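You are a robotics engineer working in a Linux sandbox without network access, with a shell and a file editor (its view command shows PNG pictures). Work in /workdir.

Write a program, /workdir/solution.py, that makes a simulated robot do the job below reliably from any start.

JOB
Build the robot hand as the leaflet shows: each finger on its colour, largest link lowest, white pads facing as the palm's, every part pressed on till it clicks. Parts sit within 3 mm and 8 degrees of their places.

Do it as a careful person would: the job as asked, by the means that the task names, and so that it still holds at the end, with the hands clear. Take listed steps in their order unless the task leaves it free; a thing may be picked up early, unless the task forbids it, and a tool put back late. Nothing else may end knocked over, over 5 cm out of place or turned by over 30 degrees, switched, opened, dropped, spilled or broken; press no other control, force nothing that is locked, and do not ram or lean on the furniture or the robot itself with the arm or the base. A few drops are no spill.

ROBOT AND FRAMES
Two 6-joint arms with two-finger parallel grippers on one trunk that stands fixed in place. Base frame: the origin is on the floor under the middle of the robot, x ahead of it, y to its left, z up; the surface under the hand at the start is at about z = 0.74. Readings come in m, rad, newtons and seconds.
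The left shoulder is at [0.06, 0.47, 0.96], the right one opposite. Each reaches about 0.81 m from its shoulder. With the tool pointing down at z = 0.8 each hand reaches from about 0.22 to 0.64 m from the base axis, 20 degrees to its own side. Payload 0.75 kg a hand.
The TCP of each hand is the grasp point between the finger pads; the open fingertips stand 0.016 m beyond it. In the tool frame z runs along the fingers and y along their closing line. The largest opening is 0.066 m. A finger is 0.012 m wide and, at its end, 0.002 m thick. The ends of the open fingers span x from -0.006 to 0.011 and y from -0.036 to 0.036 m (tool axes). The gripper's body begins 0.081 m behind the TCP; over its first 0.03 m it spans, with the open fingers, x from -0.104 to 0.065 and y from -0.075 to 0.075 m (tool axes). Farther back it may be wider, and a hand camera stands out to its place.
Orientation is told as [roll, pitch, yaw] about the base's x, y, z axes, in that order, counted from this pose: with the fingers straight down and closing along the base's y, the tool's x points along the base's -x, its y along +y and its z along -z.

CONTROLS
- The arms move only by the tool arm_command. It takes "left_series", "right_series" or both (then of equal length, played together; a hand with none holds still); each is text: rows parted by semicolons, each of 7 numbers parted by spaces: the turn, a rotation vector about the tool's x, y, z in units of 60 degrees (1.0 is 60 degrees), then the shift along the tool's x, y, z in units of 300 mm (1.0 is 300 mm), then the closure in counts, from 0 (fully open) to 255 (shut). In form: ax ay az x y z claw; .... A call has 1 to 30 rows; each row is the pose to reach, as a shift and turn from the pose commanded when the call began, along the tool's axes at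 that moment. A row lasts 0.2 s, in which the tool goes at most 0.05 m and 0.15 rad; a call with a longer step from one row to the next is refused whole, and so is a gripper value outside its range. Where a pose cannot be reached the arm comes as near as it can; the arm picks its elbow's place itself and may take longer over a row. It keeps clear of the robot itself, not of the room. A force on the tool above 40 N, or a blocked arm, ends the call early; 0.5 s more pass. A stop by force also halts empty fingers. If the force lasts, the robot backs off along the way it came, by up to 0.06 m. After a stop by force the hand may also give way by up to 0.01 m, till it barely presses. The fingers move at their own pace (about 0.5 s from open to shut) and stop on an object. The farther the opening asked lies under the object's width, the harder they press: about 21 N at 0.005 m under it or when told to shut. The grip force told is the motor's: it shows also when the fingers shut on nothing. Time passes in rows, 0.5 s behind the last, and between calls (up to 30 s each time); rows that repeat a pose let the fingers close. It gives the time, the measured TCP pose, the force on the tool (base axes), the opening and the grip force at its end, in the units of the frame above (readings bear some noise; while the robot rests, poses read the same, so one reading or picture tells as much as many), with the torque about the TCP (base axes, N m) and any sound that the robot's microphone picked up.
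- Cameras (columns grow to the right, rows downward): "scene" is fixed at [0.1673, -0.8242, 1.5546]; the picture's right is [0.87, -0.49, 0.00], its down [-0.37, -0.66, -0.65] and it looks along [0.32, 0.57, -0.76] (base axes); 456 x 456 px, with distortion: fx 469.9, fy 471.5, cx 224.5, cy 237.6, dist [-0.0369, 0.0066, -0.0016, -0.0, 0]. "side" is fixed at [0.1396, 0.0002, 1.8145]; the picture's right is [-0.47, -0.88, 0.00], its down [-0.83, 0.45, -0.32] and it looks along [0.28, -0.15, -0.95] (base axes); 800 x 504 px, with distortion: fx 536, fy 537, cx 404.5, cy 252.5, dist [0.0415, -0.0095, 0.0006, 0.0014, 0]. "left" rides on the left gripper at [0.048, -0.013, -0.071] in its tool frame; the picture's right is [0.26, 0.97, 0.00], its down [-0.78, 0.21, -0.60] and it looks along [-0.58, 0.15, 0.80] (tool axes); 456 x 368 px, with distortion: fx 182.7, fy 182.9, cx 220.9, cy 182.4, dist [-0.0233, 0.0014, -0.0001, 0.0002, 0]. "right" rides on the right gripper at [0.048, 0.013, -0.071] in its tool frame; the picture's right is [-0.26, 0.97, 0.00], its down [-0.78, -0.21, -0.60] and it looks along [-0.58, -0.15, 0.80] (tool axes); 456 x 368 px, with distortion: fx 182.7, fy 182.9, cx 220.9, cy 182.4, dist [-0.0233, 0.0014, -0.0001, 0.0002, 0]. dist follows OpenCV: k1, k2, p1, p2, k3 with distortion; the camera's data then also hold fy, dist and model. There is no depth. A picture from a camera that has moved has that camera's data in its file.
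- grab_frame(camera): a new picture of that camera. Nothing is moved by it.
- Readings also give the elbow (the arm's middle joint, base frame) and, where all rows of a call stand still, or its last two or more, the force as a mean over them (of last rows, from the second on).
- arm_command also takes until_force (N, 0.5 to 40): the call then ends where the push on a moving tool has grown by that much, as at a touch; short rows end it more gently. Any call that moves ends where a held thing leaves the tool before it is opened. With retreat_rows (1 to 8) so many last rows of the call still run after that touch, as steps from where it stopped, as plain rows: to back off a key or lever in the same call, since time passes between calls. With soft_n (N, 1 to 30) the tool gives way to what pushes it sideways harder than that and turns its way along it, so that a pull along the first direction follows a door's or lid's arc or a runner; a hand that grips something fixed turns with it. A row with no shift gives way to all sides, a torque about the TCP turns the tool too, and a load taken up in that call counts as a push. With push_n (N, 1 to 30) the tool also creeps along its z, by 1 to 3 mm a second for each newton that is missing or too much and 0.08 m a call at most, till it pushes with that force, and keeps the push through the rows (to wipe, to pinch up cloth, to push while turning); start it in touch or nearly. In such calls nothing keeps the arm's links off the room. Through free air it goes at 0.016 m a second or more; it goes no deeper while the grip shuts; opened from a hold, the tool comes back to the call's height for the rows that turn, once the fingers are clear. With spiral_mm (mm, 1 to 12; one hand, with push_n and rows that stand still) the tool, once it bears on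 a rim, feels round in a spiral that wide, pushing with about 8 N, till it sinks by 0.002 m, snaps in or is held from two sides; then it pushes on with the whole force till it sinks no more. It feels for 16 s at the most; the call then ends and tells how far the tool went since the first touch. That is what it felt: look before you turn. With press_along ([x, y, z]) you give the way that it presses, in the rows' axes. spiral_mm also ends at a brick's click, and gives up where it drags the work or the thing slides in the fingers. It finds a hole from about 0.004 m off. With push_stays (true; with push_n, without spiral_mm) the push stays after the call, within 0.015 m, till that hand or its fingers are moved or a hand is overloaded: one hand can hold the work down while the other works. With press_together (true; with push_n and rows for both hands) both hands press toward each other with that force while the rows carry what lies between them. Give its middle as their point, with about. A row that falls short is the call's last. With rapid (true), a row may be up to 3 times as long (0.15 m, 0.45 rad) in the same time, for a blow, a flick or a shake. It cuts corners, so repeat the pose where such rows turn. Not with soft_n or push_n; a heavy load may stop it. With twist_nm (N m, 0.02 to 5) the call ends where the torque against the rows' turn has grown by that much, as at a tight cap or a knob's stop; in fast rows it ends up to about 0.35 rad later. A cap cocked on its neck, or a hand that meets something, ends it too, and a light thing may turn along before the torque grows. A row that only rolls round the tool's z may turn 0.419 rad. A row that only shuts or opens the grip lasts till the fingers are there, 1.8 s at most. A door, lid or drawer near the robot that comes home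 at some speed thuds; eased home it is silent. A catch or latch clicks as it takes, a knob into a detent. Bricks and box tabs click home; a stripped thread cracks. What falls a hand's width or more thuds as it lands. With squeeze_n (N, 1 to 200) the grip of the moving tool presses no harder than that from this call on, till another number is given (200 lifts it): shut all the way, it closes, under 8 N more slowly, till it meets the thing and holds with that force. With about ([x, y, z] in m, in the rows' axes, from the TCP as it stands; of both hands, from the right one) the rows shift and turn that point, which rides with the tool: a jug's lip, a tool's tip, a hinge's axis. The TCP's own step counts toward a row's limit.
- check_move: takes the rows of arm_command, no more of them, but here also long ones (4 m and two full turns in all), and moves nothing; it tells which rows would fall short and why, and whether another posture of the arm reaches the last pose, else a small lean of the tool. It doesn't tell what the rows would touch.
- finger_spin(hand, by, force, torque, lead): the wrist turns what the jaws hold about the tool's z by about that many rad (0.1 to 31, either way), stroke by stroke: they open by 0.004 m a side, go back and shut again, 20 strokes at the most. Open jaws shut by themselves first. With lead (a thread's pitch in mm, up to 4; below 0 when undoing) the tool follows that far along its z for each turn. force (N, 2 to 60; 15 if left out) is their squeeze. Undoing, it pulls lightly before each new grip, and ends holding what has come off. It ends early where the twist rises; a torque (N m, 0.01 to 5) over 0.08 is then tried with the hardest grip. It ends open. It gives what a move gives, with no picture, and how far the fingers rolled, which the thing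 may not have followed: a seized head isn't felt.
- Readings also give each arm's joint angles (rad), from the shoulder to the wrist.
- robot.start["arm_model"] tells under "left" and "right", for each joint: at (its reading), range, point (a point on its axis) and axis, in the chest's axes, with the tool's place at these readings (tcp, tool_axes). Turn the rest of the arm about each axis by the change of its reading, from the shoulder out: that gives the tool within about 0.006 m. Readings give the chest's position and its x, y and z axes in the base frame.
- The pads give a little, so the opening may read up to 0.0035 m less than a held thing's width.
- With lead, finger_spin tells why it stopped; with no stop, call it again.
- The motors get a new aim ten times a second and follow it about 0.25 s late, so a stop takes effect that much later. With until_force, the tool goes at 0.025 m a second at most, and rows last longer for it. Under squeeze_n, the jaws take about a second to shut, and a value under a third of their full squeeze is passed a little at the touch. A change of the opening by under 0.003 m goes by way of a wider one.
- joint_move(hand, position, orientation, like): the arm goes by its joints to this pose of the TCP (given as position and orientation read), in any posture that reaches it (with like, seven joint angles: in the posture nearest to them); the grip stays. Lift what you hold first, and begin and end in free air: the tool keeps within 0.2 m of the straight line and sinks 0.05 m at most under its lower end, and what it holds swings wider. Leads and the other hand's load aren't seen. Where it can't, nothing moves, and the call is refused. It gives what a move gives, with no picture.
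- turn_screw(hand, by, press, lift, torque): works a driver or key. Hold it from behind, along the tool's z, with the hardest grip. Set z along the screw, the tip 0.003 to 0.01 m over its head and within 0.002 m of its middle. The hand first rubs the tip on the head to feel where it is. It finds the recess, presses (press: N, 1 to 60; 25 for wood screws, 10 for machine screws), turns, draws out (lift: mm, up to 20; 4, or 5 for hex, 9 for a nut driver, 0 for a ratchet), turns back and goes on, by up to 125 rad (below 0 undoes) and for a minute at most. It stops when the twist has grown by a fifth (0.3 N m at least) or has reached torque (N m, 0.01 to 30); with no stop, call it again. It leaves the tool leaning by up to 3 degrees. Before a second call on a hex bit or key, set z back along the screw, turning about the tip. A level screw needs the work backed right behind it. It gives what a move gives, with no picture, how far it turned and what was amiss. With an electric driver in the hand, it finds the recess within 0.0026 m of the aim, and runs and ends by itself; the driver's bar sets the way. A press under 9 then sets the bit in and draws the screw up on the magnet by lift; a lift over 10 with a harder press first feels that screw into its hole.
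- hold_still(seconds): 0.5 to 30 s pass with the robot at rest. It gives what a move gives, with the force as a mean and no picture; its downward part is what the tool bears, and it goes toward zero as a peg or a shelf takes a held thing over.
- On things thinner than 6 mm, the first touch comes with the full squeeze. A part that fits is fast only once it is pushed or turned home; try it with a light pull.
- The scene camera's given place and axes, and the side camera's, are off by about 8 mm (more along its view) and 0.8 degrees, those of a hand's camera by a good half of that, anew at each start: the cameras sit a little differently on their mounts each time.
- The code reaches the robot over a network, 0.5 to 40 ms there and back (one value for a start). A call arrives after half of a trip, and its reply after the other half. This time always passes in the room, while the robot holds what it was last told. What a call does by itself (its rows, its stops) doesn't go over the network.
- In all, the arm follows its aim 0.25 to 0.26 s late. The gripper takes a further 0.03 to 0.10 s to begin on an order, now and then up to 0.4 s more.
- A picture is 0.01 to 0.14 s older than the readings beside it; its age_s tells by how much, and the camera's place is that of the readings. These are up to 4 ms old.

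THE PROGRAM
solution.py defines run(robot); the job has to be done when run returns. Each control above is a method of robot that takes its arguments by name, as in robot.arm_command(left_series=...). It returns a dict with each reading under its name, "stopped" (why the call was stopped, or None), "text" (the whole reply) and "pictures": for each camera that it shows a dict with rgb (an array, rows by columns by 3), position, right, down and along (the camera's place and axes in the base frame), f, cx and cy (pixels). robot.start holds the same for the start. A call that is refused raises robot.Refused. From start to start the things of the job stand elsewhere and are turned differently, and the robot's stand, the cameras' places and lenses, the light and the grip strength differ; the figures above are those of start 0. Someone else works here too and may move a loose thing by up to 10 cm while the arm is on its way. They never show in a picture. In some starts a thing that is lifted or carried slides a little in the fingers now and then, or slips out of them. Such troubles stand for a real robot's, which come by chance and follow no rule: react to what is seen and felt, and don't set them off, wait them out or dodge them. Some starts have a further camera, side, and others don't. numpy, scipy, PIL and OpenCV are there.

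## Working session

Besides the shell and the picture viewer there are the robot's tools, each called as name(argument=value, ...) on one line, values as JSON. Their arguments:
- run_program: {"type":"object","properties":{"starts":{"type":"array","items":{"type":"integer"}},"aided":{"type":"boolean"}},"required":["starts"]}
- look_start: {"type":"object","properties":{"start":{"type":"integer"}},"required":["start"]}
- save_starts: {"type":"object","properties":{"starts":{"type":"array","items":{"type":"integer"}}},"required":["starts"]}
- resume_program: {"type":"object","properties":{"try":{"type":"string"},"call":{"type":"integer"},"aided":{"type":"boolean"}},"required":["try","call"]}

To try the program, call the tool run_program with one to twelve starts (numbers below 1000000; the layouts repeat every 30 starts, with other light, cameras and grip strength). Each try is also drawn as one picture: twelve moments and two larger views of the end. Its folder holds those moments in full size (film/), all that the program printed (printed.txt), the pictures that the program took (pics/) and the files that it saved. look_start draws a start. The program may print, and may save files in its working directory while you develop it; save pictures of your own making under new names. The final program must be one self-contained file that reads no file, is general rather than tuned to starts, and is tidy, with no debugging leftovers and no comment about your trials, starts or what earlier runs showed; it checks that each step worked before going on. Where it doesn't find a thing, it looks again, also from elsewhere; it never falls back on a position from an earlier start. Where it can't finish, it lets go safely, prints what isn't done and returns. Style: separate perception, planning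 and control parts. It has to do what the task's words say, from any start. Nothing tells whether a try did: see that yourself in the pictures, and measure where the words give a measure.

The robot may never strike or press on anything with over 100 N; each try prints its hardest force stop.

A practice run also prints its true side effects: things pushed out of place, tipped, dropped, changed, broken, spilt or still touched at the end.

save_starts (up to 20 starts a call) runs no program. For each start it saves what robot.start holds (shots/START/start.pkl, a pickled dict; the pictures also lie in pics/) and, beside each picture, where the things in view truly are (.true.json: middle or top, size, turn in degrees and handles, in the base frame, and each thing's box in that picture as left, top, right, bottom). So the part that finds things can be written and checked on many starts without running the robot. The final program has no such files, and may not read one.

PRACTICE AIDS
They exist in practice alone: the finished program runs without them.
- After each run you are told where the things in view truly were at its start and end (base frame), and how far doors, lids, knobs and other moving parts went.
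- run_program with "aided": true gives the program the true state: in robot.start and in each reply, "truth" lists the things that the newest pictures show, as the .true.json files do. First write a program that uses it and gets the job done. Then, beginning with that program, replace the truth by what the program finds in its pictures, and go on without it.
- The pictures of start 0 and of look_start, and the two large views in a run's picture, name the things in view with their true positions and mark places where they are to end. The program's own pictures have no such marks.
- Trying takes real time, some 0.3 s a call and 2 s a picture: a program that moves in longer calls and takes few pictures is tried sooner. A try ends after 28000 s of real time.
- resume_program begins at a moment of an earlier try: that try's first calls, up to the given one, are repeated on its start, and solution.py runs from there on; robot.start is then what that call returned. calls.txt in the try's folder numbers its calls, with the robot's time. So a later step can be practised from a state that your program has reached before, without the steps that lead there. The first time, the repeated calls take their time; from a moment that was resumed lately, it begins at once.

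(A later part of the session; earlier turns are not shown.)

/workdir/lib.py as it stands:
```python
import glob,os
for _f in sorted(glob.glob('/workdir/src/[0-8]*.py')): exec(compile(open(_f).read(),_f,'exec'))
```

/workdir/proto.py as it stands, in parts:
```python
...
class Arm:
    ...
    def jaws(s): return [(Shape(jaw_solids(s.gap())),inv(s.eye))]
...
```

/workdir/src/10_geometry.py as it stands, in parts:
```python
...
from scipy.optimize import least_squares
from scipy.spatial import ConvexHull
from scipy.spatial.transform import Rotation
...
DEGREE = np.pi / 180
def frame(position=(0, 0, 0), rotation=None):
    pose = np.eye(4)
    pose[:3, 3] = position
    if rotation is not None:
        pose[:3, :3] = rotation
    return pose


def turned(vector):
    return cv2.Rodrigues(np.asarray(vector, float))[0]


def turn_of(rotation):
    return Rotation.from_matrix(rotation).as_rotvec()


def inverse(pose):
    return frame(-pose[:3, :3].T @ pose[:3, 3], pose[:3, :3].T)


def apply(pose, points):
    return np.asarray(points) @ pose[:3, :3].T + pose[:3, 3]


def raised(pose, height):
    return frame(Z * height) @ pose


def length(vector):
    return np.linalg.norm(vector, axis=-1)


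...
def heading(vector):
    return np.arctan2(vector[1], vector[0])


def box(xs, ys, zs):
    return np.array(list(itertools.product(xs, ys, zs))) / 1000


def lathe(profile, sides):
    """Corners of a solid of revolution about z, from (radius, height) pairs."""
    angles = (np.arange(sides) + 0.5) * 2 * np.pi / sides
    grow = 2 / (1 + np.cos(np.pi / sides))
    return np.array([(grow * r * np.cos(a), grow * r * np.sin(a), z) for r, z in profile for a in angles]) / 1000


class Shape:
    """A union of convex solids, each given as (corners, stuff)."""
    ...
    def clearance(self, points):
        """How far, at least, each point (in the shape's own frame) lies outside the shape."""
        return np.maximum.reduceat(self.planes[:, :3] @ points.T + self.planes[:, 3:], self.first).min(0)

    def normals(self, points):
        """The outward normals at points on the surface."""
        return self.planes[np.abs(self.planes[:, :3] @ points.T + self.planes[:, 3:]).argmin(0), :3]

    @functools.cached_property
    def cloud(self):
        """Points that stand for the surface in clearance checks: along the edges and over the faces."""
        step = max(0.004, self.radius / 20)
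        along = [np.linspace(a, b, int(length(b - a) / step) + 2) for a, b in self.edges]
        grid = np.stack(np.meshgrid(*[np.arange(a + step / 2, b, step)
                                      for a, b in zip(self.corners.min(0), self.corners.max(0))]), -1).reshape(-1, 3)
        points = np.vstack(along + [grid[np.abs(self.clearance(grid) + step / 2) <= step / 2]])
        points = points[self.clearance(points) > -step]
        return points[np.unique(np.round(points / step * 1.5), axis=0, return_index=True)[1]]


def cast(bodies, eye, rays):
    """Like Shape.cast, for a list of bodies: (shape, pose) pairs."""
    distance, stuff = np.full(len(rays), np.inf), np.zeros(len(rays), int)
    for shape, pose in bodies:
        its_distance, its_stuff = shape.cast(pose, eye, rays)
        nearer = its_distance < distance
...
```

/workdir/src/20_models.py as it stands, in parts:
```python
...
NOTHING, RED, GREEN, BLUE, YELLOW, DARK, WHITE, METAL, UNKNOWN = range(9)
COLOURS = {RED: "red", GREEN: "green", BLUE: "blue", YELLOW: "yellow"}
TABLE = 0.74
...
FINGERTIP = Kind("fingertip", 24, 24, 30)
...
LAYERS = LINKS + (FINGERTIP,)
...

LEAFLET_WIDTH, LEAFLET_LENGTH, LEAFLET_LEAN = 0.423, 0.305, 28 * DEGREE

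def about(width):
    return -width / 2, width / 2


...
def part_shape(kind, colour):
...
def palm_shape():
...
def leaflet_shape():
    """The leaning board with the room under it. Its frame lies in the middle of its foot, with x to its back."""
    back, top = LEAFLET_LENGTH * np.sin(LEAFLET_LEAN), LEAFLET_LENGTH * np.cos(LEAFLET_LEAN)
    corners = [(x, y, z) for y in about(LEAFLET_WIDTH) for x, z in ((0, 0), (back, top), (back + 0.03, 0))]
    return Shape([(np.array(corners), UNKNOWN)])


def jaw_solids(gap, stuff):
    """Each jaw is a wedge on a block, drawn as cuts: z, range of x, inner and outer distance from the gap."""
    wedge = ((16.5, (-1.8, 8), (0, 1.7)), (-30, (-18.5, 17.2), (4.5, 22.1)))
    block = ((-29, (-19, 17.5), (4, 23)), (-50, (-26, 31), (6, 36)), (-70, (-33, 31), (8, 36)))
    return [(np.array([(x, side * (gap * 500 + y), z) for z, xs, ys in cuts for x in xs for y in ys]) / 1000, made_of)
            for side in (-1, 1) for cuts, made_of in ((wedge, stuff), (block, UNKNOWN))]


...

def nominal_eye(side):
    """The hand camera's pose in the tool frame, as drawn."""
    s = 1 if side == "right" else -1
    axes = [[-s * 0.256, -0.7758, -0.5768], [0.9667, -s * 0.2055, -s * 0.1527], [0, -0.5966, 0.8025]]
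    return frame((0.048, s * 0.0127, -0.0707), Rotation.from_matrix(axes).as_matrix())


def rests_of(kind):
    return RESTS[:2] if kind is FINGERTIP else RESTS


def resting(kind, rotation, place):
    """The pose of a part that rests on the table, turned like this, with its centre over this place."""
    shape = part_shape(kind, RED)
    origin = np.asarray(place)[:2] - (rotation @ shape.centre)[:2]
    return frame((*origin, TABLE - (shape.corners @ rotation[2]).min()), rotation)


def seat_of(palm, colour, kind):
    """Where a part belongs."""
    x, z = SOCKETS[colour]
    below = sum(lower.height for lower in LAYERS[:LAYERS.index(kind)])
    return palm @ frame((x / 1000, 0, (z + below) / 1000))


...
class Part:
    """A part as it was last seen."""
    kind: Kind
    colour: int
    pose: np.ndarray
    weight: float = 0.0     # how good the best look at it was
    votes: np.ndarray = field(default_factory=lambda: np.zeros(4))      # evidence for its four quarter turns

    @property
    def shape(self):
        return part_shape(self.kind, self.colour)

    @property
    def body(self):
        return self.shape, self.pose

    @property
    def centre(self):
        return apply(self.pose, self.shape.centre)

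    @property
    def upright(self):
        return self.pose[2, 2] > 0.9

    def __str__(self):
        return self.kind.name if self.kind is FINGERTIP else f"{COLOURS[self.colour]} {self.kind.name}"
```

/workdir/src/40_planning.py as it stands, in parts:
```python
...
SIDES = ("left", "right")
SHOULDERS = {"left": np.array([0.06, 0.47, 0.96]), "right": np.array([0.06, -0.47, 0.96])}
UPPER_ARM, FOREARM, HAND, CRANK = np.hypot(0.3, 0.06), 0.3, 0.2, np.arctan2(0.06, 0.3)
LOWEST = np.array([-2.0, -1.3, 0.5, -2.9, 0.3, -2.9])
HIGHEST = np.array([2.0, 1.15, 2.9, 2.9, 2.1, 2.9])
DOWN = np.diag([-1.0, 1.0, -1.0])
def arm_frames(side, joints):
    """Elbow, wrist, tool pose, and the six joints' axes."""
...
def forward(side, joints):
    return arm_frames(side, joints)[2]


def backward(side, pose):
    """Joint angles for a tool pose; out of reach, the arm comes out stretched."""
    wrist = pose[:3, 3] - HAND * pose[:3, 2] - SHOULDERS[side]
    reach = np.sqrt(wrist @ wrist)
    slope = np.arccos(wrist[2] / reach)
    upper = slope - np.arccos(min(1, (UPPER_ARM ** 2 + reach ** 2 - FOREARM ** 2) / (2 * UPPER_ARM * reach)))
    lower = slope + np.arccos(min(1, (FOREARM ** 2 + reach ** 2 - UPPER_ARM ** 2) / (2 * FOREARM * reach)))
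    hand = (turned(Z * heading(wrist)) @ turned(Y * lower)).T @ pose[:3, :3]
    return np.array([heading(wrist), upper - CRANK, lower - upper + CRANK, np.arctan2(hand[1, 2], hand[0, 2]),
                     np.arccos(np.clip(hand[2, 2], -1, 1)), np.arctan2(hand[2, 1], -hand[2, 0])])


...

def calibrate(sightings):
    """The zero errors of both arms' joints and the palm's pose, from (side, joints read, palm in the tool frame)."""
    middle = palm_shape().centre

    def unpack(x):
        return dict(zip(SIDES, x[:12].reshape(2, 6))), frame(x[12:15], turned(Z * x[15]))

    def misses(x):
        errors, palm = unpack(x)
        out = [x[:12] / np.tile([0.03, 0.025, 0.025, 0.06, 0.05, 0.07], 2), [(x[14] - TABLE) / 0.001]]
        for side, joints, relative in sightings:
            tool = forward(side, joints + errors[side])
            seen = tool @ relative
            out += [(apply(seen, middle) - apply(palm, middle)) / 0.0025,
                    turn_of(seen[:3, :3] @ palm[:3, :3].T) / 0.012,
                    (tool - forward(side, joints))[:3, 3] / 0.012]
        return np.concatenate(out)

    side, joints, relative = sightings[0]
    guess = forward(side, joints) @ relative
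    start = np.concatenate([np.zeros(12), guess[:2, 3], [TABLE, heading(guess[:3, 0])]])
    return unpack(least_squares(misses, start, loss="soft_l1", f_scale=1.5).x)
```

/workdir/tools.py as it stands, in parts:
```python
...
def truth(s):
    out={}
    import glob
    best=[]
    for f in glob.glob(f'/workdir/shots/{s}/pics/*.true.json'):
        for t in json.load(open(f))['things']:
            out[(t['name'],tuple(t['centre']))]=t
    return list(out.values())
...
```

```bash
cd /workdir; python - <<'E'
p='src/20_models.py'; s=open(p).read()
a=s.index("def rests_of(kind):"); b=s.index("def resting(")
s=s[:a]+s[b:]
s=s.replace('''def nominal_eye(side):''','''@functools.cache
def gripper_shape(gap_mm):
    """The jaws with the camera and the gripper's body."""
    return Shape(jaw_solids(gap_mm / 1000, UNKNOWN) + [(box((33, 65), about(60), (-85, -60)), UNKNOWN),
                                                       (box((-104, 65), about(150), (-150, -81)), UNKNOWN),
                                                       (box((-50, 50), about(100), (-240, -150)), UNKNOWN)])


@functools.cache
def trunk_shape():
    """The robot's platform and the arms' pedestals, in the base frame."""
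    pedestal = lathe([(108, 740), (108, 1000)], 12)
    return Shape([(box((0, 135), about(1200), (740, 880)), UNKNOWN)]
                 + [(pedestal + (0.06, y, 0), UNKNOWN) for y in (-0.47, 0.47)])


def nominal_eye(side):''')
s=s.replace('''    @property
    def upright(self):''','''    @property
    def cloud(self):
        return apply(self.pose, self.shape.cloud)

    @property
    def upright(self):''')
s=s.replace('''LEAFLET_WIDTH, LEAFLET_LENGTH,''','''# The table top's corners in the palm's frame.
TABLE_FROM, TABLE_TO = np.array([-0.58, -0.22]), np.array([0.62, 0.5])

LEAFLET_WIDTH, LEAFLET_LENGTH,''')
open(p,'w').write(s)
p='src/10_geometry.py'; s=open(p).read()
s=s.replace("step = max(0.004, self.radius / 20)","step = np.clip(self.radius / 20, 0.004, 0.025)")
open(p,'w').write(s)

p='src/40_planning.py'; s=open(p).read()
a=s.index("LOWEST = "); b=s.index("DOWN = ")
s=s[:a]+'''LOWEST = np.array([-2.0, -1.3, 0.55, -2.85, 0.3, -2.85])
HIGHEST = np.array([2.0, 1.12, 2.9, 2.85, 2.08, 2.85])
'''+s[b:]
a=s.index("def backward("); b=s.index("def calibrate(")
s=s[:a]+'''def backward(side, poses, longest=0.599):
    """Joint angles for one or many tool poses. What is out of reach comes out with the elbow under its limit."""
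    wrist = poses[..., :3, 3] - HAND * poses[..., :3, 2] - SHOULDERS[side]
    reach = np.clip(length(wrist), 0.05, longest)
    waist, slope = np.arctan2(wrist[..., 1], wrist[..., 0]), np.arccos(wrist[..., 2] / length(wrist))
    upper = slope - np.arccos((UPPER_ARM ** 2 + reach ** 2 - FOREARM ** 2) / (2 * UPPER_ARM * reach))
    lower = slope + np.arccos((FOREARM ** 2 + reach ** 2 - UPPER_ARM ** 2) / (2 * FOREARM * reach))
    along = np.stack([np.cos(waist) * np.sin(lower), np.sin(waist) * np.sin(lower), np.cos(lower)], -1)
    across = np.stack([-np.sin(waist), np.cos(waist), 0 * waist], -1)
    hand = np.stack([np.cross(across, along), across, along], -2) @ poses[..., :3, :3]
    return np.stack([waist, upper - CRANK, lower - upper + CRANK, np.arctan2(hand[..., 1, 2], hand[..., 0, 2]),
                     np.arccos(np.clip(hand[..., 2, 2], -1, 1)), np.arctan2(hand[..., 2, 1], -hand[..., 2, 0])], -1)


def strain(joints):
    """What postures cost: nothing when easy, some when stretched or twisted, infinity beyond the limits."""
    cost = (2 * np.maximum(1 - joints[..., 2], 0) + 2 * np.maximum(0.6 - joints[..., 4], 0)
            + 0.15 * joints[..., 3] ** 2 + 0.03 * joints[..., 5] ** 2)
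    return np.where(((joints > LOWEST) & (joints < HIGHEST)).all(-1), cost, np.inf)


'''+s[b:]
s=s.rstrip()+'''


# ---- Room to move ----------------------------------------------------------------------------------------------------

OPEN_GAP, ARM_RADIUS, ROOMY = 0.066, 0.045, 0.04


class Obstacles:
    """What the arms keep clear of, as points: the given bodies, the robot's own trunk and the table."""

    def __init__(self, bodies):
        self.points = np.vstack([np.empty((0, 3))] + [apply(pose, shape.cloud) for shape, pose in bodies])
        self.trunk = trunk_shape().cloud[trunk_shape().cloud[:, 0] > 0.1]
        self.trees = KDTree(self.points), KDTree(self.trunk)

    def clearance(self, shape, pose):
        """How far a body is from the points, up to ROOMY."""
        centre = apply(pose, shape.centre)
        local = apply(inverse(pose), np.vstack([tree.data[tree.query_ball_point(centre, shape.radius + ROOMY)]
                                                for tree in self.trees]))
        local = local[((local > shape.corners.min(0) - ROOMY) & (local < shape.corners.max(0) + ROOMY)).all(1)]
        return shape.clearance(local).min(initial=ROOMY)

    def room(self, side, joints, gap):
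        """How far the gripper and the forearm are from everything, up to ROOMY."""
        elbow, wrist, tool, _ = arm_frames(side, joints)
        gripper = gripper_shape(round(gap * 1000))
        forearm = self.trees[0].query(np.linspace(elbow, wrist, 9), distance_upper_bound=ARM_RADIUS + ROOMY)[0]
        return min(self.clearance(gripper, tool), forearm.min() - ARM_RADIUS,
                   apply(tool, gripper.corners)[:, 2].min() - TABLE)


def straight(side, start, goal):
    """The postures that take the tool from one pose to another on a straight line."""
    shift, turn = goal[:3, 3] - start[:3, 3], turn_of(goal[:3, :3] @ start[:3, :3].T)
    shares = np.linspace(0, 1, int(max(length(shift) / 0.008, length(turn) / 0.05)) + 2)[1:]
    return backward(side, np.array([frame(start[:3, 3] + s * shift, turned(s * turn) @ start[:3, :3]) for s in shares]))


def route(side, start, goal, gap, obstacles, held=None):
    """Postures that lead from one posture to another, over everything between. held: a body in the tool frame."""
    ends = forward(side, start), forward(side, goal)

    def spare(joints):
        tool = forward(side, joints)
        load = ROOMY if held is None else obstacles.clearance(held[0], tool @ held[1])
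        return min(obstacles.room(side, joints, gap), load)

    at_ends = spare(start), spare(goal)
    best, best_lack = None, np.inf
    for height in min(end[2, 3] for end in ends) + np.arange(0, 0.34, 0.04):
        rise, fall = [np.clip(straight(side, end, raised(end, max(height - end[2, 3], 0))), LOWEST, HIGHEST)
                      for end in ends]
        across = np.linspace(rise[-1], fall[-1], int(np.abs(fall[-1] - rise[-1]).max() / 0.04) + 2)
        path = np.vstack([rise, across, fall[::-1], goal])
        lack = 0.0
        for joints in path[::2]:
            place = forward(side, joints)[:3, 3]
            wanted = min([0.03] + [at_end - 0.003 + 0.3 * length((place - end[:3, 3])[:2])
                                   for at_end, end in zip(at_ends, ends)])
            lack = max(lack, wanted - spare(joints))
            if lack >= best_lack:
                break
        if lack < best_lack:
            best, best_lack = path, lack
        if lack <= 0:
            break
    return best


# ---- Places to look from ---------------------------------------------------------------------------------------------

def viewpoints(side, target, distances):
    """All easy postures in which the hand's camera has the target in free sight, with the lines of sight."""
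    sight = turned(-Y * 7 * DEGREE)[:, 2]
    outward = turned(Z * heading(target - SHOULDERS[side]))
    poses = []
    for lean, sway, spin in itertools.product(range(-30, 61, 15), (-30, 0, 30), range(-135, 136, 45)):
        rotation = (outward @ turned(-Y * lean * DEGREE) @ turned(X * sway * DEGREE) @ turned(Z * spin * DEGREE)
                    @ DOWN @ turned(Y * 7 * DEGREE))
        poses += [frame(target - rotation @ (sight * distance + nominal_eye(side)[:3, 3]), rotation)
                  for distance in distances]
    poses = np.array(poses)
    postures = backward(side, poses)
    easy = strain(postures) < 1.2
    return postures[easy], poses[easy]


def spread_out(postures, count):
    """So many of the postures, as unlike each other as they can be, in the order of their hand roll."""
    scaled = postures * (2, 2, 1.5, 1.5, 1.5, 0.6)
    chosen = [strain(postures).argmin()]
    while len(chosen) < min(count, len(postures)):
        chosen.append(length(scaled[:, None] - scaled[chosen]).min(1).argmax())
    return sorted(postures[chosen], key=lambda joints: joints[5])


# ---- Grasps and the ways of a part to its seat -----------------------------------------------------------------------

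PINCH = np.array([0.003, 0, 0.0145])    # where the jaws touch what they hold, in the tool frame
JAW_SPARE, HOVER, PEEP = 0.006, 0.075, 0.032
RELAY_COST = 3.0


@dataclass(eq=False)
class Grasp:
    """A way to hold a part: the arm, the tool's pose in the part's frame, and the width between the jaws."""
    side: str
    tool: np.ndarray
    width: float
    cost: float

    @property
    def gap(self):
        return self.width + 2 * JAW_SPARE


@dataclass
class Step:
    """Take the part, as if it had the pose source, and bring it to the pose target: its seat, or a spot between."""
    grasp: Grasp
    source: np.ndarray
    target: np.ndarray
    final: bool
    cost: float


@functools.cache
def grasps_of(kind):
    front, back = kind.depth / 2 + 2, kind.depth / 2 + (7 if kind.motor else 0)
    faces = [(0, front + back, (back - front) / 2), (2, front + back, (back - front) / 2),
             (1, kind.width, 0), (3, kind.width, 0)]
    heights = ((0.58, 0), (0.76, 0.3))
    if kind is FINGERTIP:
        faces, heights = [(0, kind.width, 0)], ((0.4, 0), (0.52, 0.3))
    grasps = []
    for side, (quarters, width, middle), (share, cost), tilt in itertools.product(
            SIDES, faces, heights, (0, 15, -15, 30, -30, 42, -42, 52, -52)):
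        rotation = turned(Z * quarters * np.pi / 2) @ turned(Y * tilt * DEGREE) @ DOWN
        tool = frame(np.array([0, middle, share * kind.height]) / 1000 - rotation @ PINCH, rotation)
        grasps.append(Grasp(side, tool, width / 1000, cost + (tilt / 35) ** 2))
    return grasps


def alike(kind, pose):
    """The poses that are as good as this one."""
    return np.array([pose @ frame(rotation=turned(Z * a * DEGREE)) for a in range(0, 360, 30 if kind is FINGERTIP else 360)])


class Stances:
    """What it costs to hold a part at each of some poses with each grasp. Clearance is checked only when it matters."""

    def __init__(self, grasps, poses, obstacles, lift):
        self.grasps, self.poses, self.obstacles, self.lift = grasps, poses, obstacles, lift
        self.costs = np.array([np.maximum(strain(backward(grasp.side, poses @ grasp.tool)),
                                          strain(backward(grasp.side, raised(poses @ grasp.tool, lift))))
                               for grasp in grasps])
        self.checked = np.zeros(self.costs.shape, bool)

    def holds(self, grasp, pose):
        """Whether the cost of this grasp at this pose (both by number) is final already; it is afterwards."""
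        if self.checked[grasp, pose]:
            return True
        self.checked[grasp, pose] = True
        side, tool, gap = self.grasps[grasp].side, self.poses[pose] @ self.grasps[grasp].tool, self.grasps[grasp].gap
        room = ROOMY
        for height in (0, 0.02, 0.045, self.lift):
            room = min(room, self.obstacles.room(side, backward(side, raised(tool, height)), gap))
            if room < 0.001:
                self.costs[grasp, pose] = np.inf
                return False
        self.costs[grasp, pose] += 2.5 * max(1 - room / 0.011, 0) ** 2
        return False


def best_step(sources, dues, seats, spots=None, seats_from=None):
    """The first step of the cheapest way to a seat, or None. dues are the costs of the grasps themselves.

    With spots the way leads over one of them, to be taken up again as seats_from tells: a pair of Stances, for the
    spots and for the seats. Without that pair, the spot is one that is nearest to the seat.
    """
    while True:
        taking = dues + sources.costs.min(1)
        if spots is None:
            totals = taking[:, None] + seats.costs
        elif seats_from is None:
            totals = taking[:, None] + spots.costs + 10 * length((spots.poses - seats.poses[0])[:, :2, 3])
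        else:
            onward = seats_from.costs + (seats.costs.min(1) + [grasp.cost for grasp in seats.grasps])[:, None]
            totals = taking[:, None] + spots.costs + onward.min(0)
        grasp, target = np.unravel_index(totals.argmin(), totals.shape)
        if not np.isfinite(totals[grasp, target]):
            return None
        source = sources.costs[grasp].argmin()
        needs = [(sources, grasp, source), (seats if spots is None else spots, grasp, target)]
        if seats_from is not None:
            second = onward[:, target].argmin()
            needs += [(seats, second, seats.costs[second].argmin()), (seats_from, second, target)]
        if all(stances.holds(*which) for stances, *which in needs):
            return Step(sources.grasps[grasp], sources.poses[source], needs[1][0].poses[target], spots is None,
                        totals[grasp, target] + (0 if spots is None else RELAY_COST))
'''
open(p,'w').write(s)
p='src/10_geometry.py'; s=open(p).read()
s=s.replace("from scipy.spatial import ConvexHull","from scipy.spatial import ConvexHull, KDTree")
open(p,'w').write(s)
E
cat > t28.py <<'E'
from lib import *; from tools import *; import time,sys
np.set_printoptions(linewidth=200,suppress=True,precision=1)
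KN={k.name:k for k in LAYERS}; NAMES={v:k for k,v in COLOURS.items()}; res=pickle.load(open('palms.pkl','rb'))
def world(s):
    palm=frame((*np.round(res[s][0][:2,3]/.005)*.005,TABLE),turned(-Z*np.pi/2)); tr=truth(s)
    P=[Part(KN[t['name'].split(' ',1)[1]],NAMES[t['name'].split()[0]],None) if t['name']!='fingertip' else Part(FINGERTIP,WHITE,None) for t in tr]
    for p,t in zip(P,tr): p.pose=resting(p.kind,turned(Z*t.get('yaw',0)*DEGREE),t['centre'])
    return palm,P
if __name__=='__main__':
  print(len(palm_shape().cloud),len(leaflet_shape().cloud),len(trunk_shape().cloud),[len(part_shape(k,RED).cloud) for k in LAYERS])
  for s in range(30):
    palm,P=world(s); t0=time.time(); seated=[]; out=[]
    for kind in LAYERS:
        for c in (YELLOW,BLUE,GREEN,RED):
            G=grasps_of(kind); dues=np.array([g.cost for g in G]); seat=seat_of(palm,c,kind)
            ob=Obstacles([(palm_shape(),palm)]+[o.body for o in seated])
            S=Stances(G,alike(kind,seat),ob,PEEP+.01)
            for g in range(len(G)):
                for k in range(len(S.poses)):
                    if np.isfinite(S.costs[g,k]) and (k%3==0): S.holds(g,k)
            tot=(S.costs[:,::3].min(1)+dues); out.append(tot.min()); seated.append(Part(kind,c,seat))
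    print(s,1000*palm[:2,3],np.array(out),round(time.time()-t0,1))
    if s>11: break
E
export OMP_NUM_THREADS=1 OPENBLAS_NUM_THREADS=1; time python t28.py
```

```text
2226 2005 1714 [975, 578, 362, 293]
0 [ 425. -160.] [0.  0.  0.  0.  0.  0.  0.  0.  0.  0.  0.  0.1 0.1 0.  0.  0.3] 11.4
1 [475. -60.] [0.  0.2 0.4 1.  0.  0.2 0.7 1.2 0.  0.2 0.9 1.4 0.  0.6 1.2 1.8] 11.8
2 [475. -10.] [0.1 0.4 0.9 0.7 0.2 0.6 1.1 0.8 0.2 0.9 1.3 1.  0.4 1.2 1.8 1.4] 13.0
3 [475. -10.] [0.1 0.4 0.9 0.7 0.2 0.6 1.1 0.8 0.2 0.9 1.3 1.  0.4 1.2 1.8 1.4] 10.8
4 [ 425. -110.] [0.  0.  0.  0.2 0.  0.  0.  0.2 0.  0.  0.1 0.2 0.  0.  0.3 0.6] 13.2
5 [ 425. -110.] [0.  0.  0.  0.2 0.  0.  0.  0.2 0.  0.  0.1 0.2 0.  0.  0.3 0.6] 13.0
6 [375. -10.] [0.  0.  0.2 0.  0.  0.  0.2 0.2 0.  0.1 0.3 0.2 0.  0.4 0.6 0.4] 16.4
7 [ 475. -110.] [0.  0.  0.2 0.5 0.  0.  0.2 0.7 0.  0.2 0.2 0.9 0.1 0.4 0.6 1.2] 7.9
8 [425.  40.] [0.  0.4 0.2 0.  0.2 0.6 0.3 0.1 0.2 0.8 0.4 0.2 0.4 1.2 0.8 0.4] 15.1
9 [ 475. -110.] [0.  0.  0.2 0.5 0.  0.  0.2 0.7 0.  0.2 0.2 0.9 0.1 0.4 0.6 1.2] 10.9
10 [ 375. -160.] [0.  0.  0.  0.  0.  0.  0.  0.  0.  0.  0.  0.  0.1 0.  0.  0. ] 15.9
11 [ 425. -110.] [0.  0.  0.  0.2 0.  0.  0.  0.2 0.  0.  0.1 0.2 0.  0.  0.3 0.6] 10.8
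12 [375. -60.] [0.  0.  0.  0.2 0.  0.  0.  0.2 0.  0.  0.2 0.3 0.  0.  0.4 0.7] 13.2
real	2m45.157s
user	2m39.926s
sys	0m0.297s
```

```bash
cd /workdir; python - <<'E'
p='src/40_planning.py'; s=open(p).read()
a=s.index("    faces = [(0, front"); b=s.index("    grasps = []\n")
s=s[:a]+'''    faces = [(quarters, front + back, (back - front) / 2) for quarters in (0, 2)]
    if kind is FINGERTIP:
        faces = [(quarters, kind.width, 0) for quarters in (0, 2)]
    faces += [(quarters, kind.width, 0) for quarters in (1, 3)]
    heights = ((0.4, 0), (0.52, 0.3)) if kind is FINGERTIP else ((0.58, 0), (0.76, 0.3))
'''+s[b:]
s=s.replace('''    return np.array([pose @ frame(rotation=turned(Z * a * DEGREE)) for a in range(0, 360, 30 if kind is FINGERTIP else 360)])''','''    return np.array([pose @ frame(rotation=turned(Z * a * DEGREE)) for a in ((0, 30, 60) if kind is FINGERTIP else (0,))])''')
s+='''

def free_spots(bench, part):
    """Poses in which the part could stand on the table, well apart from everything else."""
    places = np.mgrid[0.23:0.56:0.04, -0.36:0.37:0.04, TABLE:TABLE + 1].reshape(3, -1).T
    others = Obstacles(bench.bodies(but=part)).trees[0]
    gaps = np.min([others.query(places + Z * height)[0] for height in (0.01, 0.04)], axis=0)
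    places = places[(gaps > 0.048) & bench.on_table(places, 0.045)]
    turns = np.arange(12) * np.pi / 6
    return np.array([resting(part.kind, turned(Z * turn), place) for place in places for turn in turns])


def plan(bench, part, seat, surcharge, held=None, later=None):
    """The next step on the part's way to its seat, or None.

    surcharge gives an extra cost for a grasp; held is the grasp that holds the part already. With later, the
    obstacles at the time when its turn comes, the step only brings it to a spot from which it can be taken then.
    """
    now = Obstacles(bench.bodies(but=part))
    every = grasps_of(part.kind)
    grasps = [held] if held else every
    sources = Stances(grasps, alike(part.kind, part.pose), now, HOVER)
    if held:
        sources.costs[:], sources.checked[:] = 0, True
    dues = np.array([grasp.cost + surcharge(grasp) for grasp in grasps])
    seats = Stances(every, alike(part.kind, seat), later or now, PEEP)
    steps = []
    if not later:
        its_seats = Stances(grasps, alike(part.kind, seat), now, PEEP) if held else seats
        steps.append(best_step(sources, dues, its_seats))
        if steps[0] and steps[0].cost < RELAY_COST + dues.min() + 0.5:
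            return steps[0]
    places = free_spots(bench, part)
    spots = Stances(grasps, places, now, HOVER)
    again = Stances(every, places, later or now, HOVER) if later or held else spots
    steps.append(best_step(sources, dues, seats, spots, again))
    if not any(steps):
        steps.append(best_step(sources, dues, seats, spots))
    return min(filter(None, steps), key=lambda step: step.cost, default=None)


def obstacles_at_turn_of(bench, part):
    """The obstacles as they will be, at the worst, when this part's turn comes."""
    layer = LAYERS.index(part.kind)
    built = [(part_shape(kind, colour), seat_of(bench.palm, colour, kind))
             for kind in LAYERS[:layer + 1] for colour in COLOURS]
    waiting = [other.body for other in bench.loose if other is not part and LAYERS.index(other.kind) > layer]
    return built[:-4], built[-4:], waiting
'''
open(p,'w').write(s)
E
cat > src/35_bench.py <<'E'
# ---- What is known of the bench --------------------------------------------------------------------------------------

class Bench:
    """The palm, the leaflet, and the parts: those that are loose and those that are seated."""

    def __init__(self, palm, leaflet):
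        self.palm, self.leaflet = palm, leaflet
        self.loose, self.seated = [], []

    @property
    def assembly(self):
        return [(palm_shape(), self.palm)] + [part.body for part in self.seated]

    @property
    def fixtures(self):
        return self.assembly + ([] if self.leaflet is None else [(leaflet_shape(), self.leaflet)])

    def bodies(self, but=None):
        return self.fixtures + [part.body for part in self.loose if part is not but]

    def on_table(self, points, margin=0.0):
        local = apply(inverse(self.palm), points)[..., :2]
        return ((local > TABLE_FROM + margin) & (local < TABLE_TO - margin)).all(-1)
E
cat > t29.py <<'E'
from t28 import *
import cProfile,pstats
def leaflet(s,palm):
    # leaflet pose estimates from the fixed cameras are not at hand for all layouts: push it as far in as the parts allow
    return None
def sim(s):
    palm,P=world(s); B=Bench(palm,None); B.loose=P; t0=time.time(); out=''; last=None; worst=0
    for x in np.arange(.12,.3,.01):
        B.leaflet=frame(palm[:3,3]+(x,-.24,0))
        if min(leaflet_shape().clearance(apply(inverse(B.leaflet),p.cloud)).min() for p in P)>.015: break
    lift=min(Obstacles(B.assembly).clearance(p.shape,raised(p.pose,h)) for p in P for h in (0,.02,.04))
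    for p in list(P):
        if p.kind is KNUCKLE: continue
        low,same,wait=obstacles_at_turn_of(B,p); later=Obstacles(B.fixtures+low+same+wait); G=grasps_of(p.kind)
        src=Stances(G,alike(p.kind,p.pose),later,HOVER); dues=np.array([g.cost for g in G])
        while True:
            tot=src.costs+dues[:,None]; k=np.unravel_index(tot.argmin(),tot.shape)
            if not np.isfinite(tot[k]) or src.holds(*k): break
        if tot[k]>2.6: out+=' [%s %.1f]'%(p.kind.name[:2],tot[k])
    for kind in LAYERS:
        out+=' |'
        todo=[YELLOW,BLUE,GREEN,RED]; n=0
        while todo and n<14:
            n+=1
            for c in todo:
                cand=[p for p in B.loose if p.kind is kind and p.colour in(c,WHITE)]
                steps=[(plan(B,p,seat_of(palm,c,kind),lambda g:0),p) for p in cand]; steps=[x for x in steps if x[0]]
                if steps: break
            if not steps: out+=' STUCK'; B.loose=[p for p in B.loose if p.kind is not kind]; break
            st,p=min(steps,key=lambda x:x[0].cost); p.pose=st.target
            tilt=np.degrees(np.arccos(-st.grasp.tool[2,2]))
            if st.final: B.loose.remove(p); B.seated.append(p); todo.remove(c); out+=' %s%.0f'%(st.grasp.side[0].upper(),tilt); worst=max(worst,st.cost)
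            else: out+=' %s%.0f>'%(st.grasp.side[0],tilt)
    print(s,'lift %.0f worst %.1f t %.0f'%(1000*lift,worst,time.time()-t0),out,flush=True)
if __name__=='__main__':
    for s in map(int,sys.argv[1:]): sim(s)
E
export OMP_NUM_THREADS=1 OPENBLAS_NUM_THREADS=1; (python t29.py $(seq 0 14) > o1.txt 2>&1 &  python t29.py $(seq 15 29) > o2.txt 2>&1; wait); cat o1.txt o2.txt
```

```text
0 lift 40 worst 2.8 t 11  | R30 R0 l0> R0 R0 | R0 R15 R0 R0 | R0 R15 l15> R0 R0 | R0 R0 R15 L42
1 lift 1 worst 3.2 t 36  [lo inf] [fi inf] [sh inf] | l0> R15 R0 L42 R30 | R0 R15 R15 STUCK | R15 L42 R30 STUCK | R0 L52 r42> R15 STUCK
2 lift 36 worst 3.1 t 22  [sh inf] | l0> R30 R15 L30 r15> L30 | R0 R15 R30 R42 | l15> R15 R30 r0> L30 STUCK | R0 R30 L30 l30> L30
3 lift 10 worst 2.7 t 16  [fi inf] | l0> R15 R15 R15 R30 | R0 r30> R15 R30 R42 | l0> R15 R42 L42 R42 | R0 R30 L30 STUCK
4 lift 8 worst 2.8 t 16  [lo 2.8] | l15> R0 R0 L42 R15 | R15 R30 R0 R15 | l0> R0 R15 l0> R0 R15 | R0 R15 L42 L30
5 lift 40 worst 3.7 t 20  [sh inf] | R30 R0 l0> R0 R0 | R0 R0 R0 R15 | R15 L42 R15 STUCK | R0 R0 L42 L52
6 lift 9 worst 2.7 t 17  | L30 R0 L15 R15 | R0 r30> R0 R15 R15 | L30 L30 L30 L0 | R15 L30 L15 L15
7 lift 5 worst 2.4 t 19  [lo 2.8] [sh inf] | l0> R30 R15 l30> R0 R15 | R0 r30> R0 R15 R15 | l0> R0 R15 R15 STUCK | R0 R15 R42 l0> R15
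8 lift 24 worst 2.0 t 15  | l0> R15 R15 L15 L15 | R0 r0> R15 r15> L15 L0 | L30 L30 L15 r0> L15 | R15 R15 L15 L0
9 lift 8 worst 3.4 t 29  [sh inf] [fi inf] | l30> R0 R15 R15 R30 | R0 R15 R30 R15 | R15 R15 r15> R15 STUCK | R0 l0> R0 L52 STUCK
10 lift 25 worst 3.0 t 17  | R15 R15 L42 R15 | R0 R0 R0 R15 | R15 R30 R30 R0 | R0 R15 R0 L42
11 lift 28 worst 2.4 t 14  [sh inf] [sh inf] | l0> R15 R15 R0 R15 | R0 R0 R0 R15 | l0> R15 l15> R15 STUCK | R0 R0 R0 R15
12 lift 18 worst 2.3 t 20  [sh inf] | l0> R0 R0 R0 R0 | R0 R0 R15 R15 | R42 L42 r30> R15 STUCK | R0 R15 L30 L15
13 lift 40 worst 3.3 t 17  [sh inf] | l0> R0 R0 l15> R15 R15 | R0 l15> R0 R15 R15 | R15 l0> R15 R15 STUCK | R0 R15 L52 L42
14 lift 14 worst 2.9 t 21  [sh 3.4] [lo inf] | l0> R0 R0 L42 R15 | R0 R0 R15 STUCK | R0 R30 l30> R0 r42> R15 | R0 R0 R15 L30
15 lift 12 worst 2.1 t 14  [sh inf] | L30 R15 L15 r0> L0 | R0 R15 R30 r30> L0 | L30 L30 L15 STUCK | R15 R15 L15 L15
16 lift 15 worst 3.1 t 10  [lo 2.9] | R15 R0 R15 R0 | R15 R42 R0 R0 | l0> R0 l0> R0 L42 R0 | R0 R0 R0 R0
17 lift 22 worst 3.2 t 16  [fi inf] | l0> R0 R0 R30 R15 | R15 R15 R0 R0 | R0 l15> R0 L42 R0 | R0 L52 l30> R0 STUCK
18 lift 33 worst 2.1 t 17  | L15 L0 L0 STUCK | L0 R42 L15 L0 | l15> L15 L0 L0 r0> L0 | L15 L0 L15 r30> L0
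19 lift 13 worst 2.1 t 19  | R15 R0 R15 R0 | R15 R0 R15 R15 | R30 l0> R0 R0 R0 | R30 l0> R0 L42 L30
20 lift 33 worst 2.2 t 14  | L15 r0> L0 r15> L0 r15> L0 | R30 R42 L0 r0> L0 | L15 L15 L15 r30> L0 | L15 L0 L0 r0> L0
21 lift 3 worst 3.6 t 28  [lo 3.4] [sh 2.7] | l0> R0 R0 l42> R15 R30 | R0 R42 R15 R30 | r30> R0 l15> R15 R15 r15> R30 | R0 l0> R15 L42 l0> R30
22 lift 17 worst 2.5 t 12  | l0> R0 R0 R15 R15 | R15 R15 R15 R15 | l0> R0 L42 L30 r15> R15 | R0 R0 R15 L30
23 lift 17 worst 2.6 t 16  | L30 r30> R15 L15 L0 | R0 R15 r0> L15 R42 | L30 L30 l15> L15 L15 | R0 L30 L15 L0
24 lift 4 worst 3.2 t 20  | L15 L0 L0 L0 | R15 R42 r0> L0 r0> L0 | L15 L0 L0 r15> L0 | L15 L0 L30 L42
25 lift 11 worst 2.8 t 24  | l42> R0 R15 l15> R30 r15> L15 | R15 R15 R30 R42 | l0> R15 l0> R15 r15> R30 R42 | R0 L42 L30 L15
26 lift 7 worst 1.9 t 19  | R0 R15 R15 R0 | R0 R0 R0 R15 | l30> R0 R0 L30 R15 | R0 R0 R15 l15> R0
27 lift 1 worst 2.1 t 32  | L15 R15 L15 L15 | r30> L15 R15 R30 r30> L0 | L15 L15 l30> L0 r0> L0 | R15 L0 L0 L30
28 lift 22 worst 1.8 t 19  | R0 R0 R0 R0 | R15 R30 R0 R0 | R15 R30 R15 R0 | R0 R0 R30 R30
29 lift 27 worst 3.0 t 20  [sh inf] | l0> R0 R0 R0 R15 | R0 R0 R15 R15 | l15> R0 l15> R15 R15 STUCK | R0 R15 L30 L30
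```

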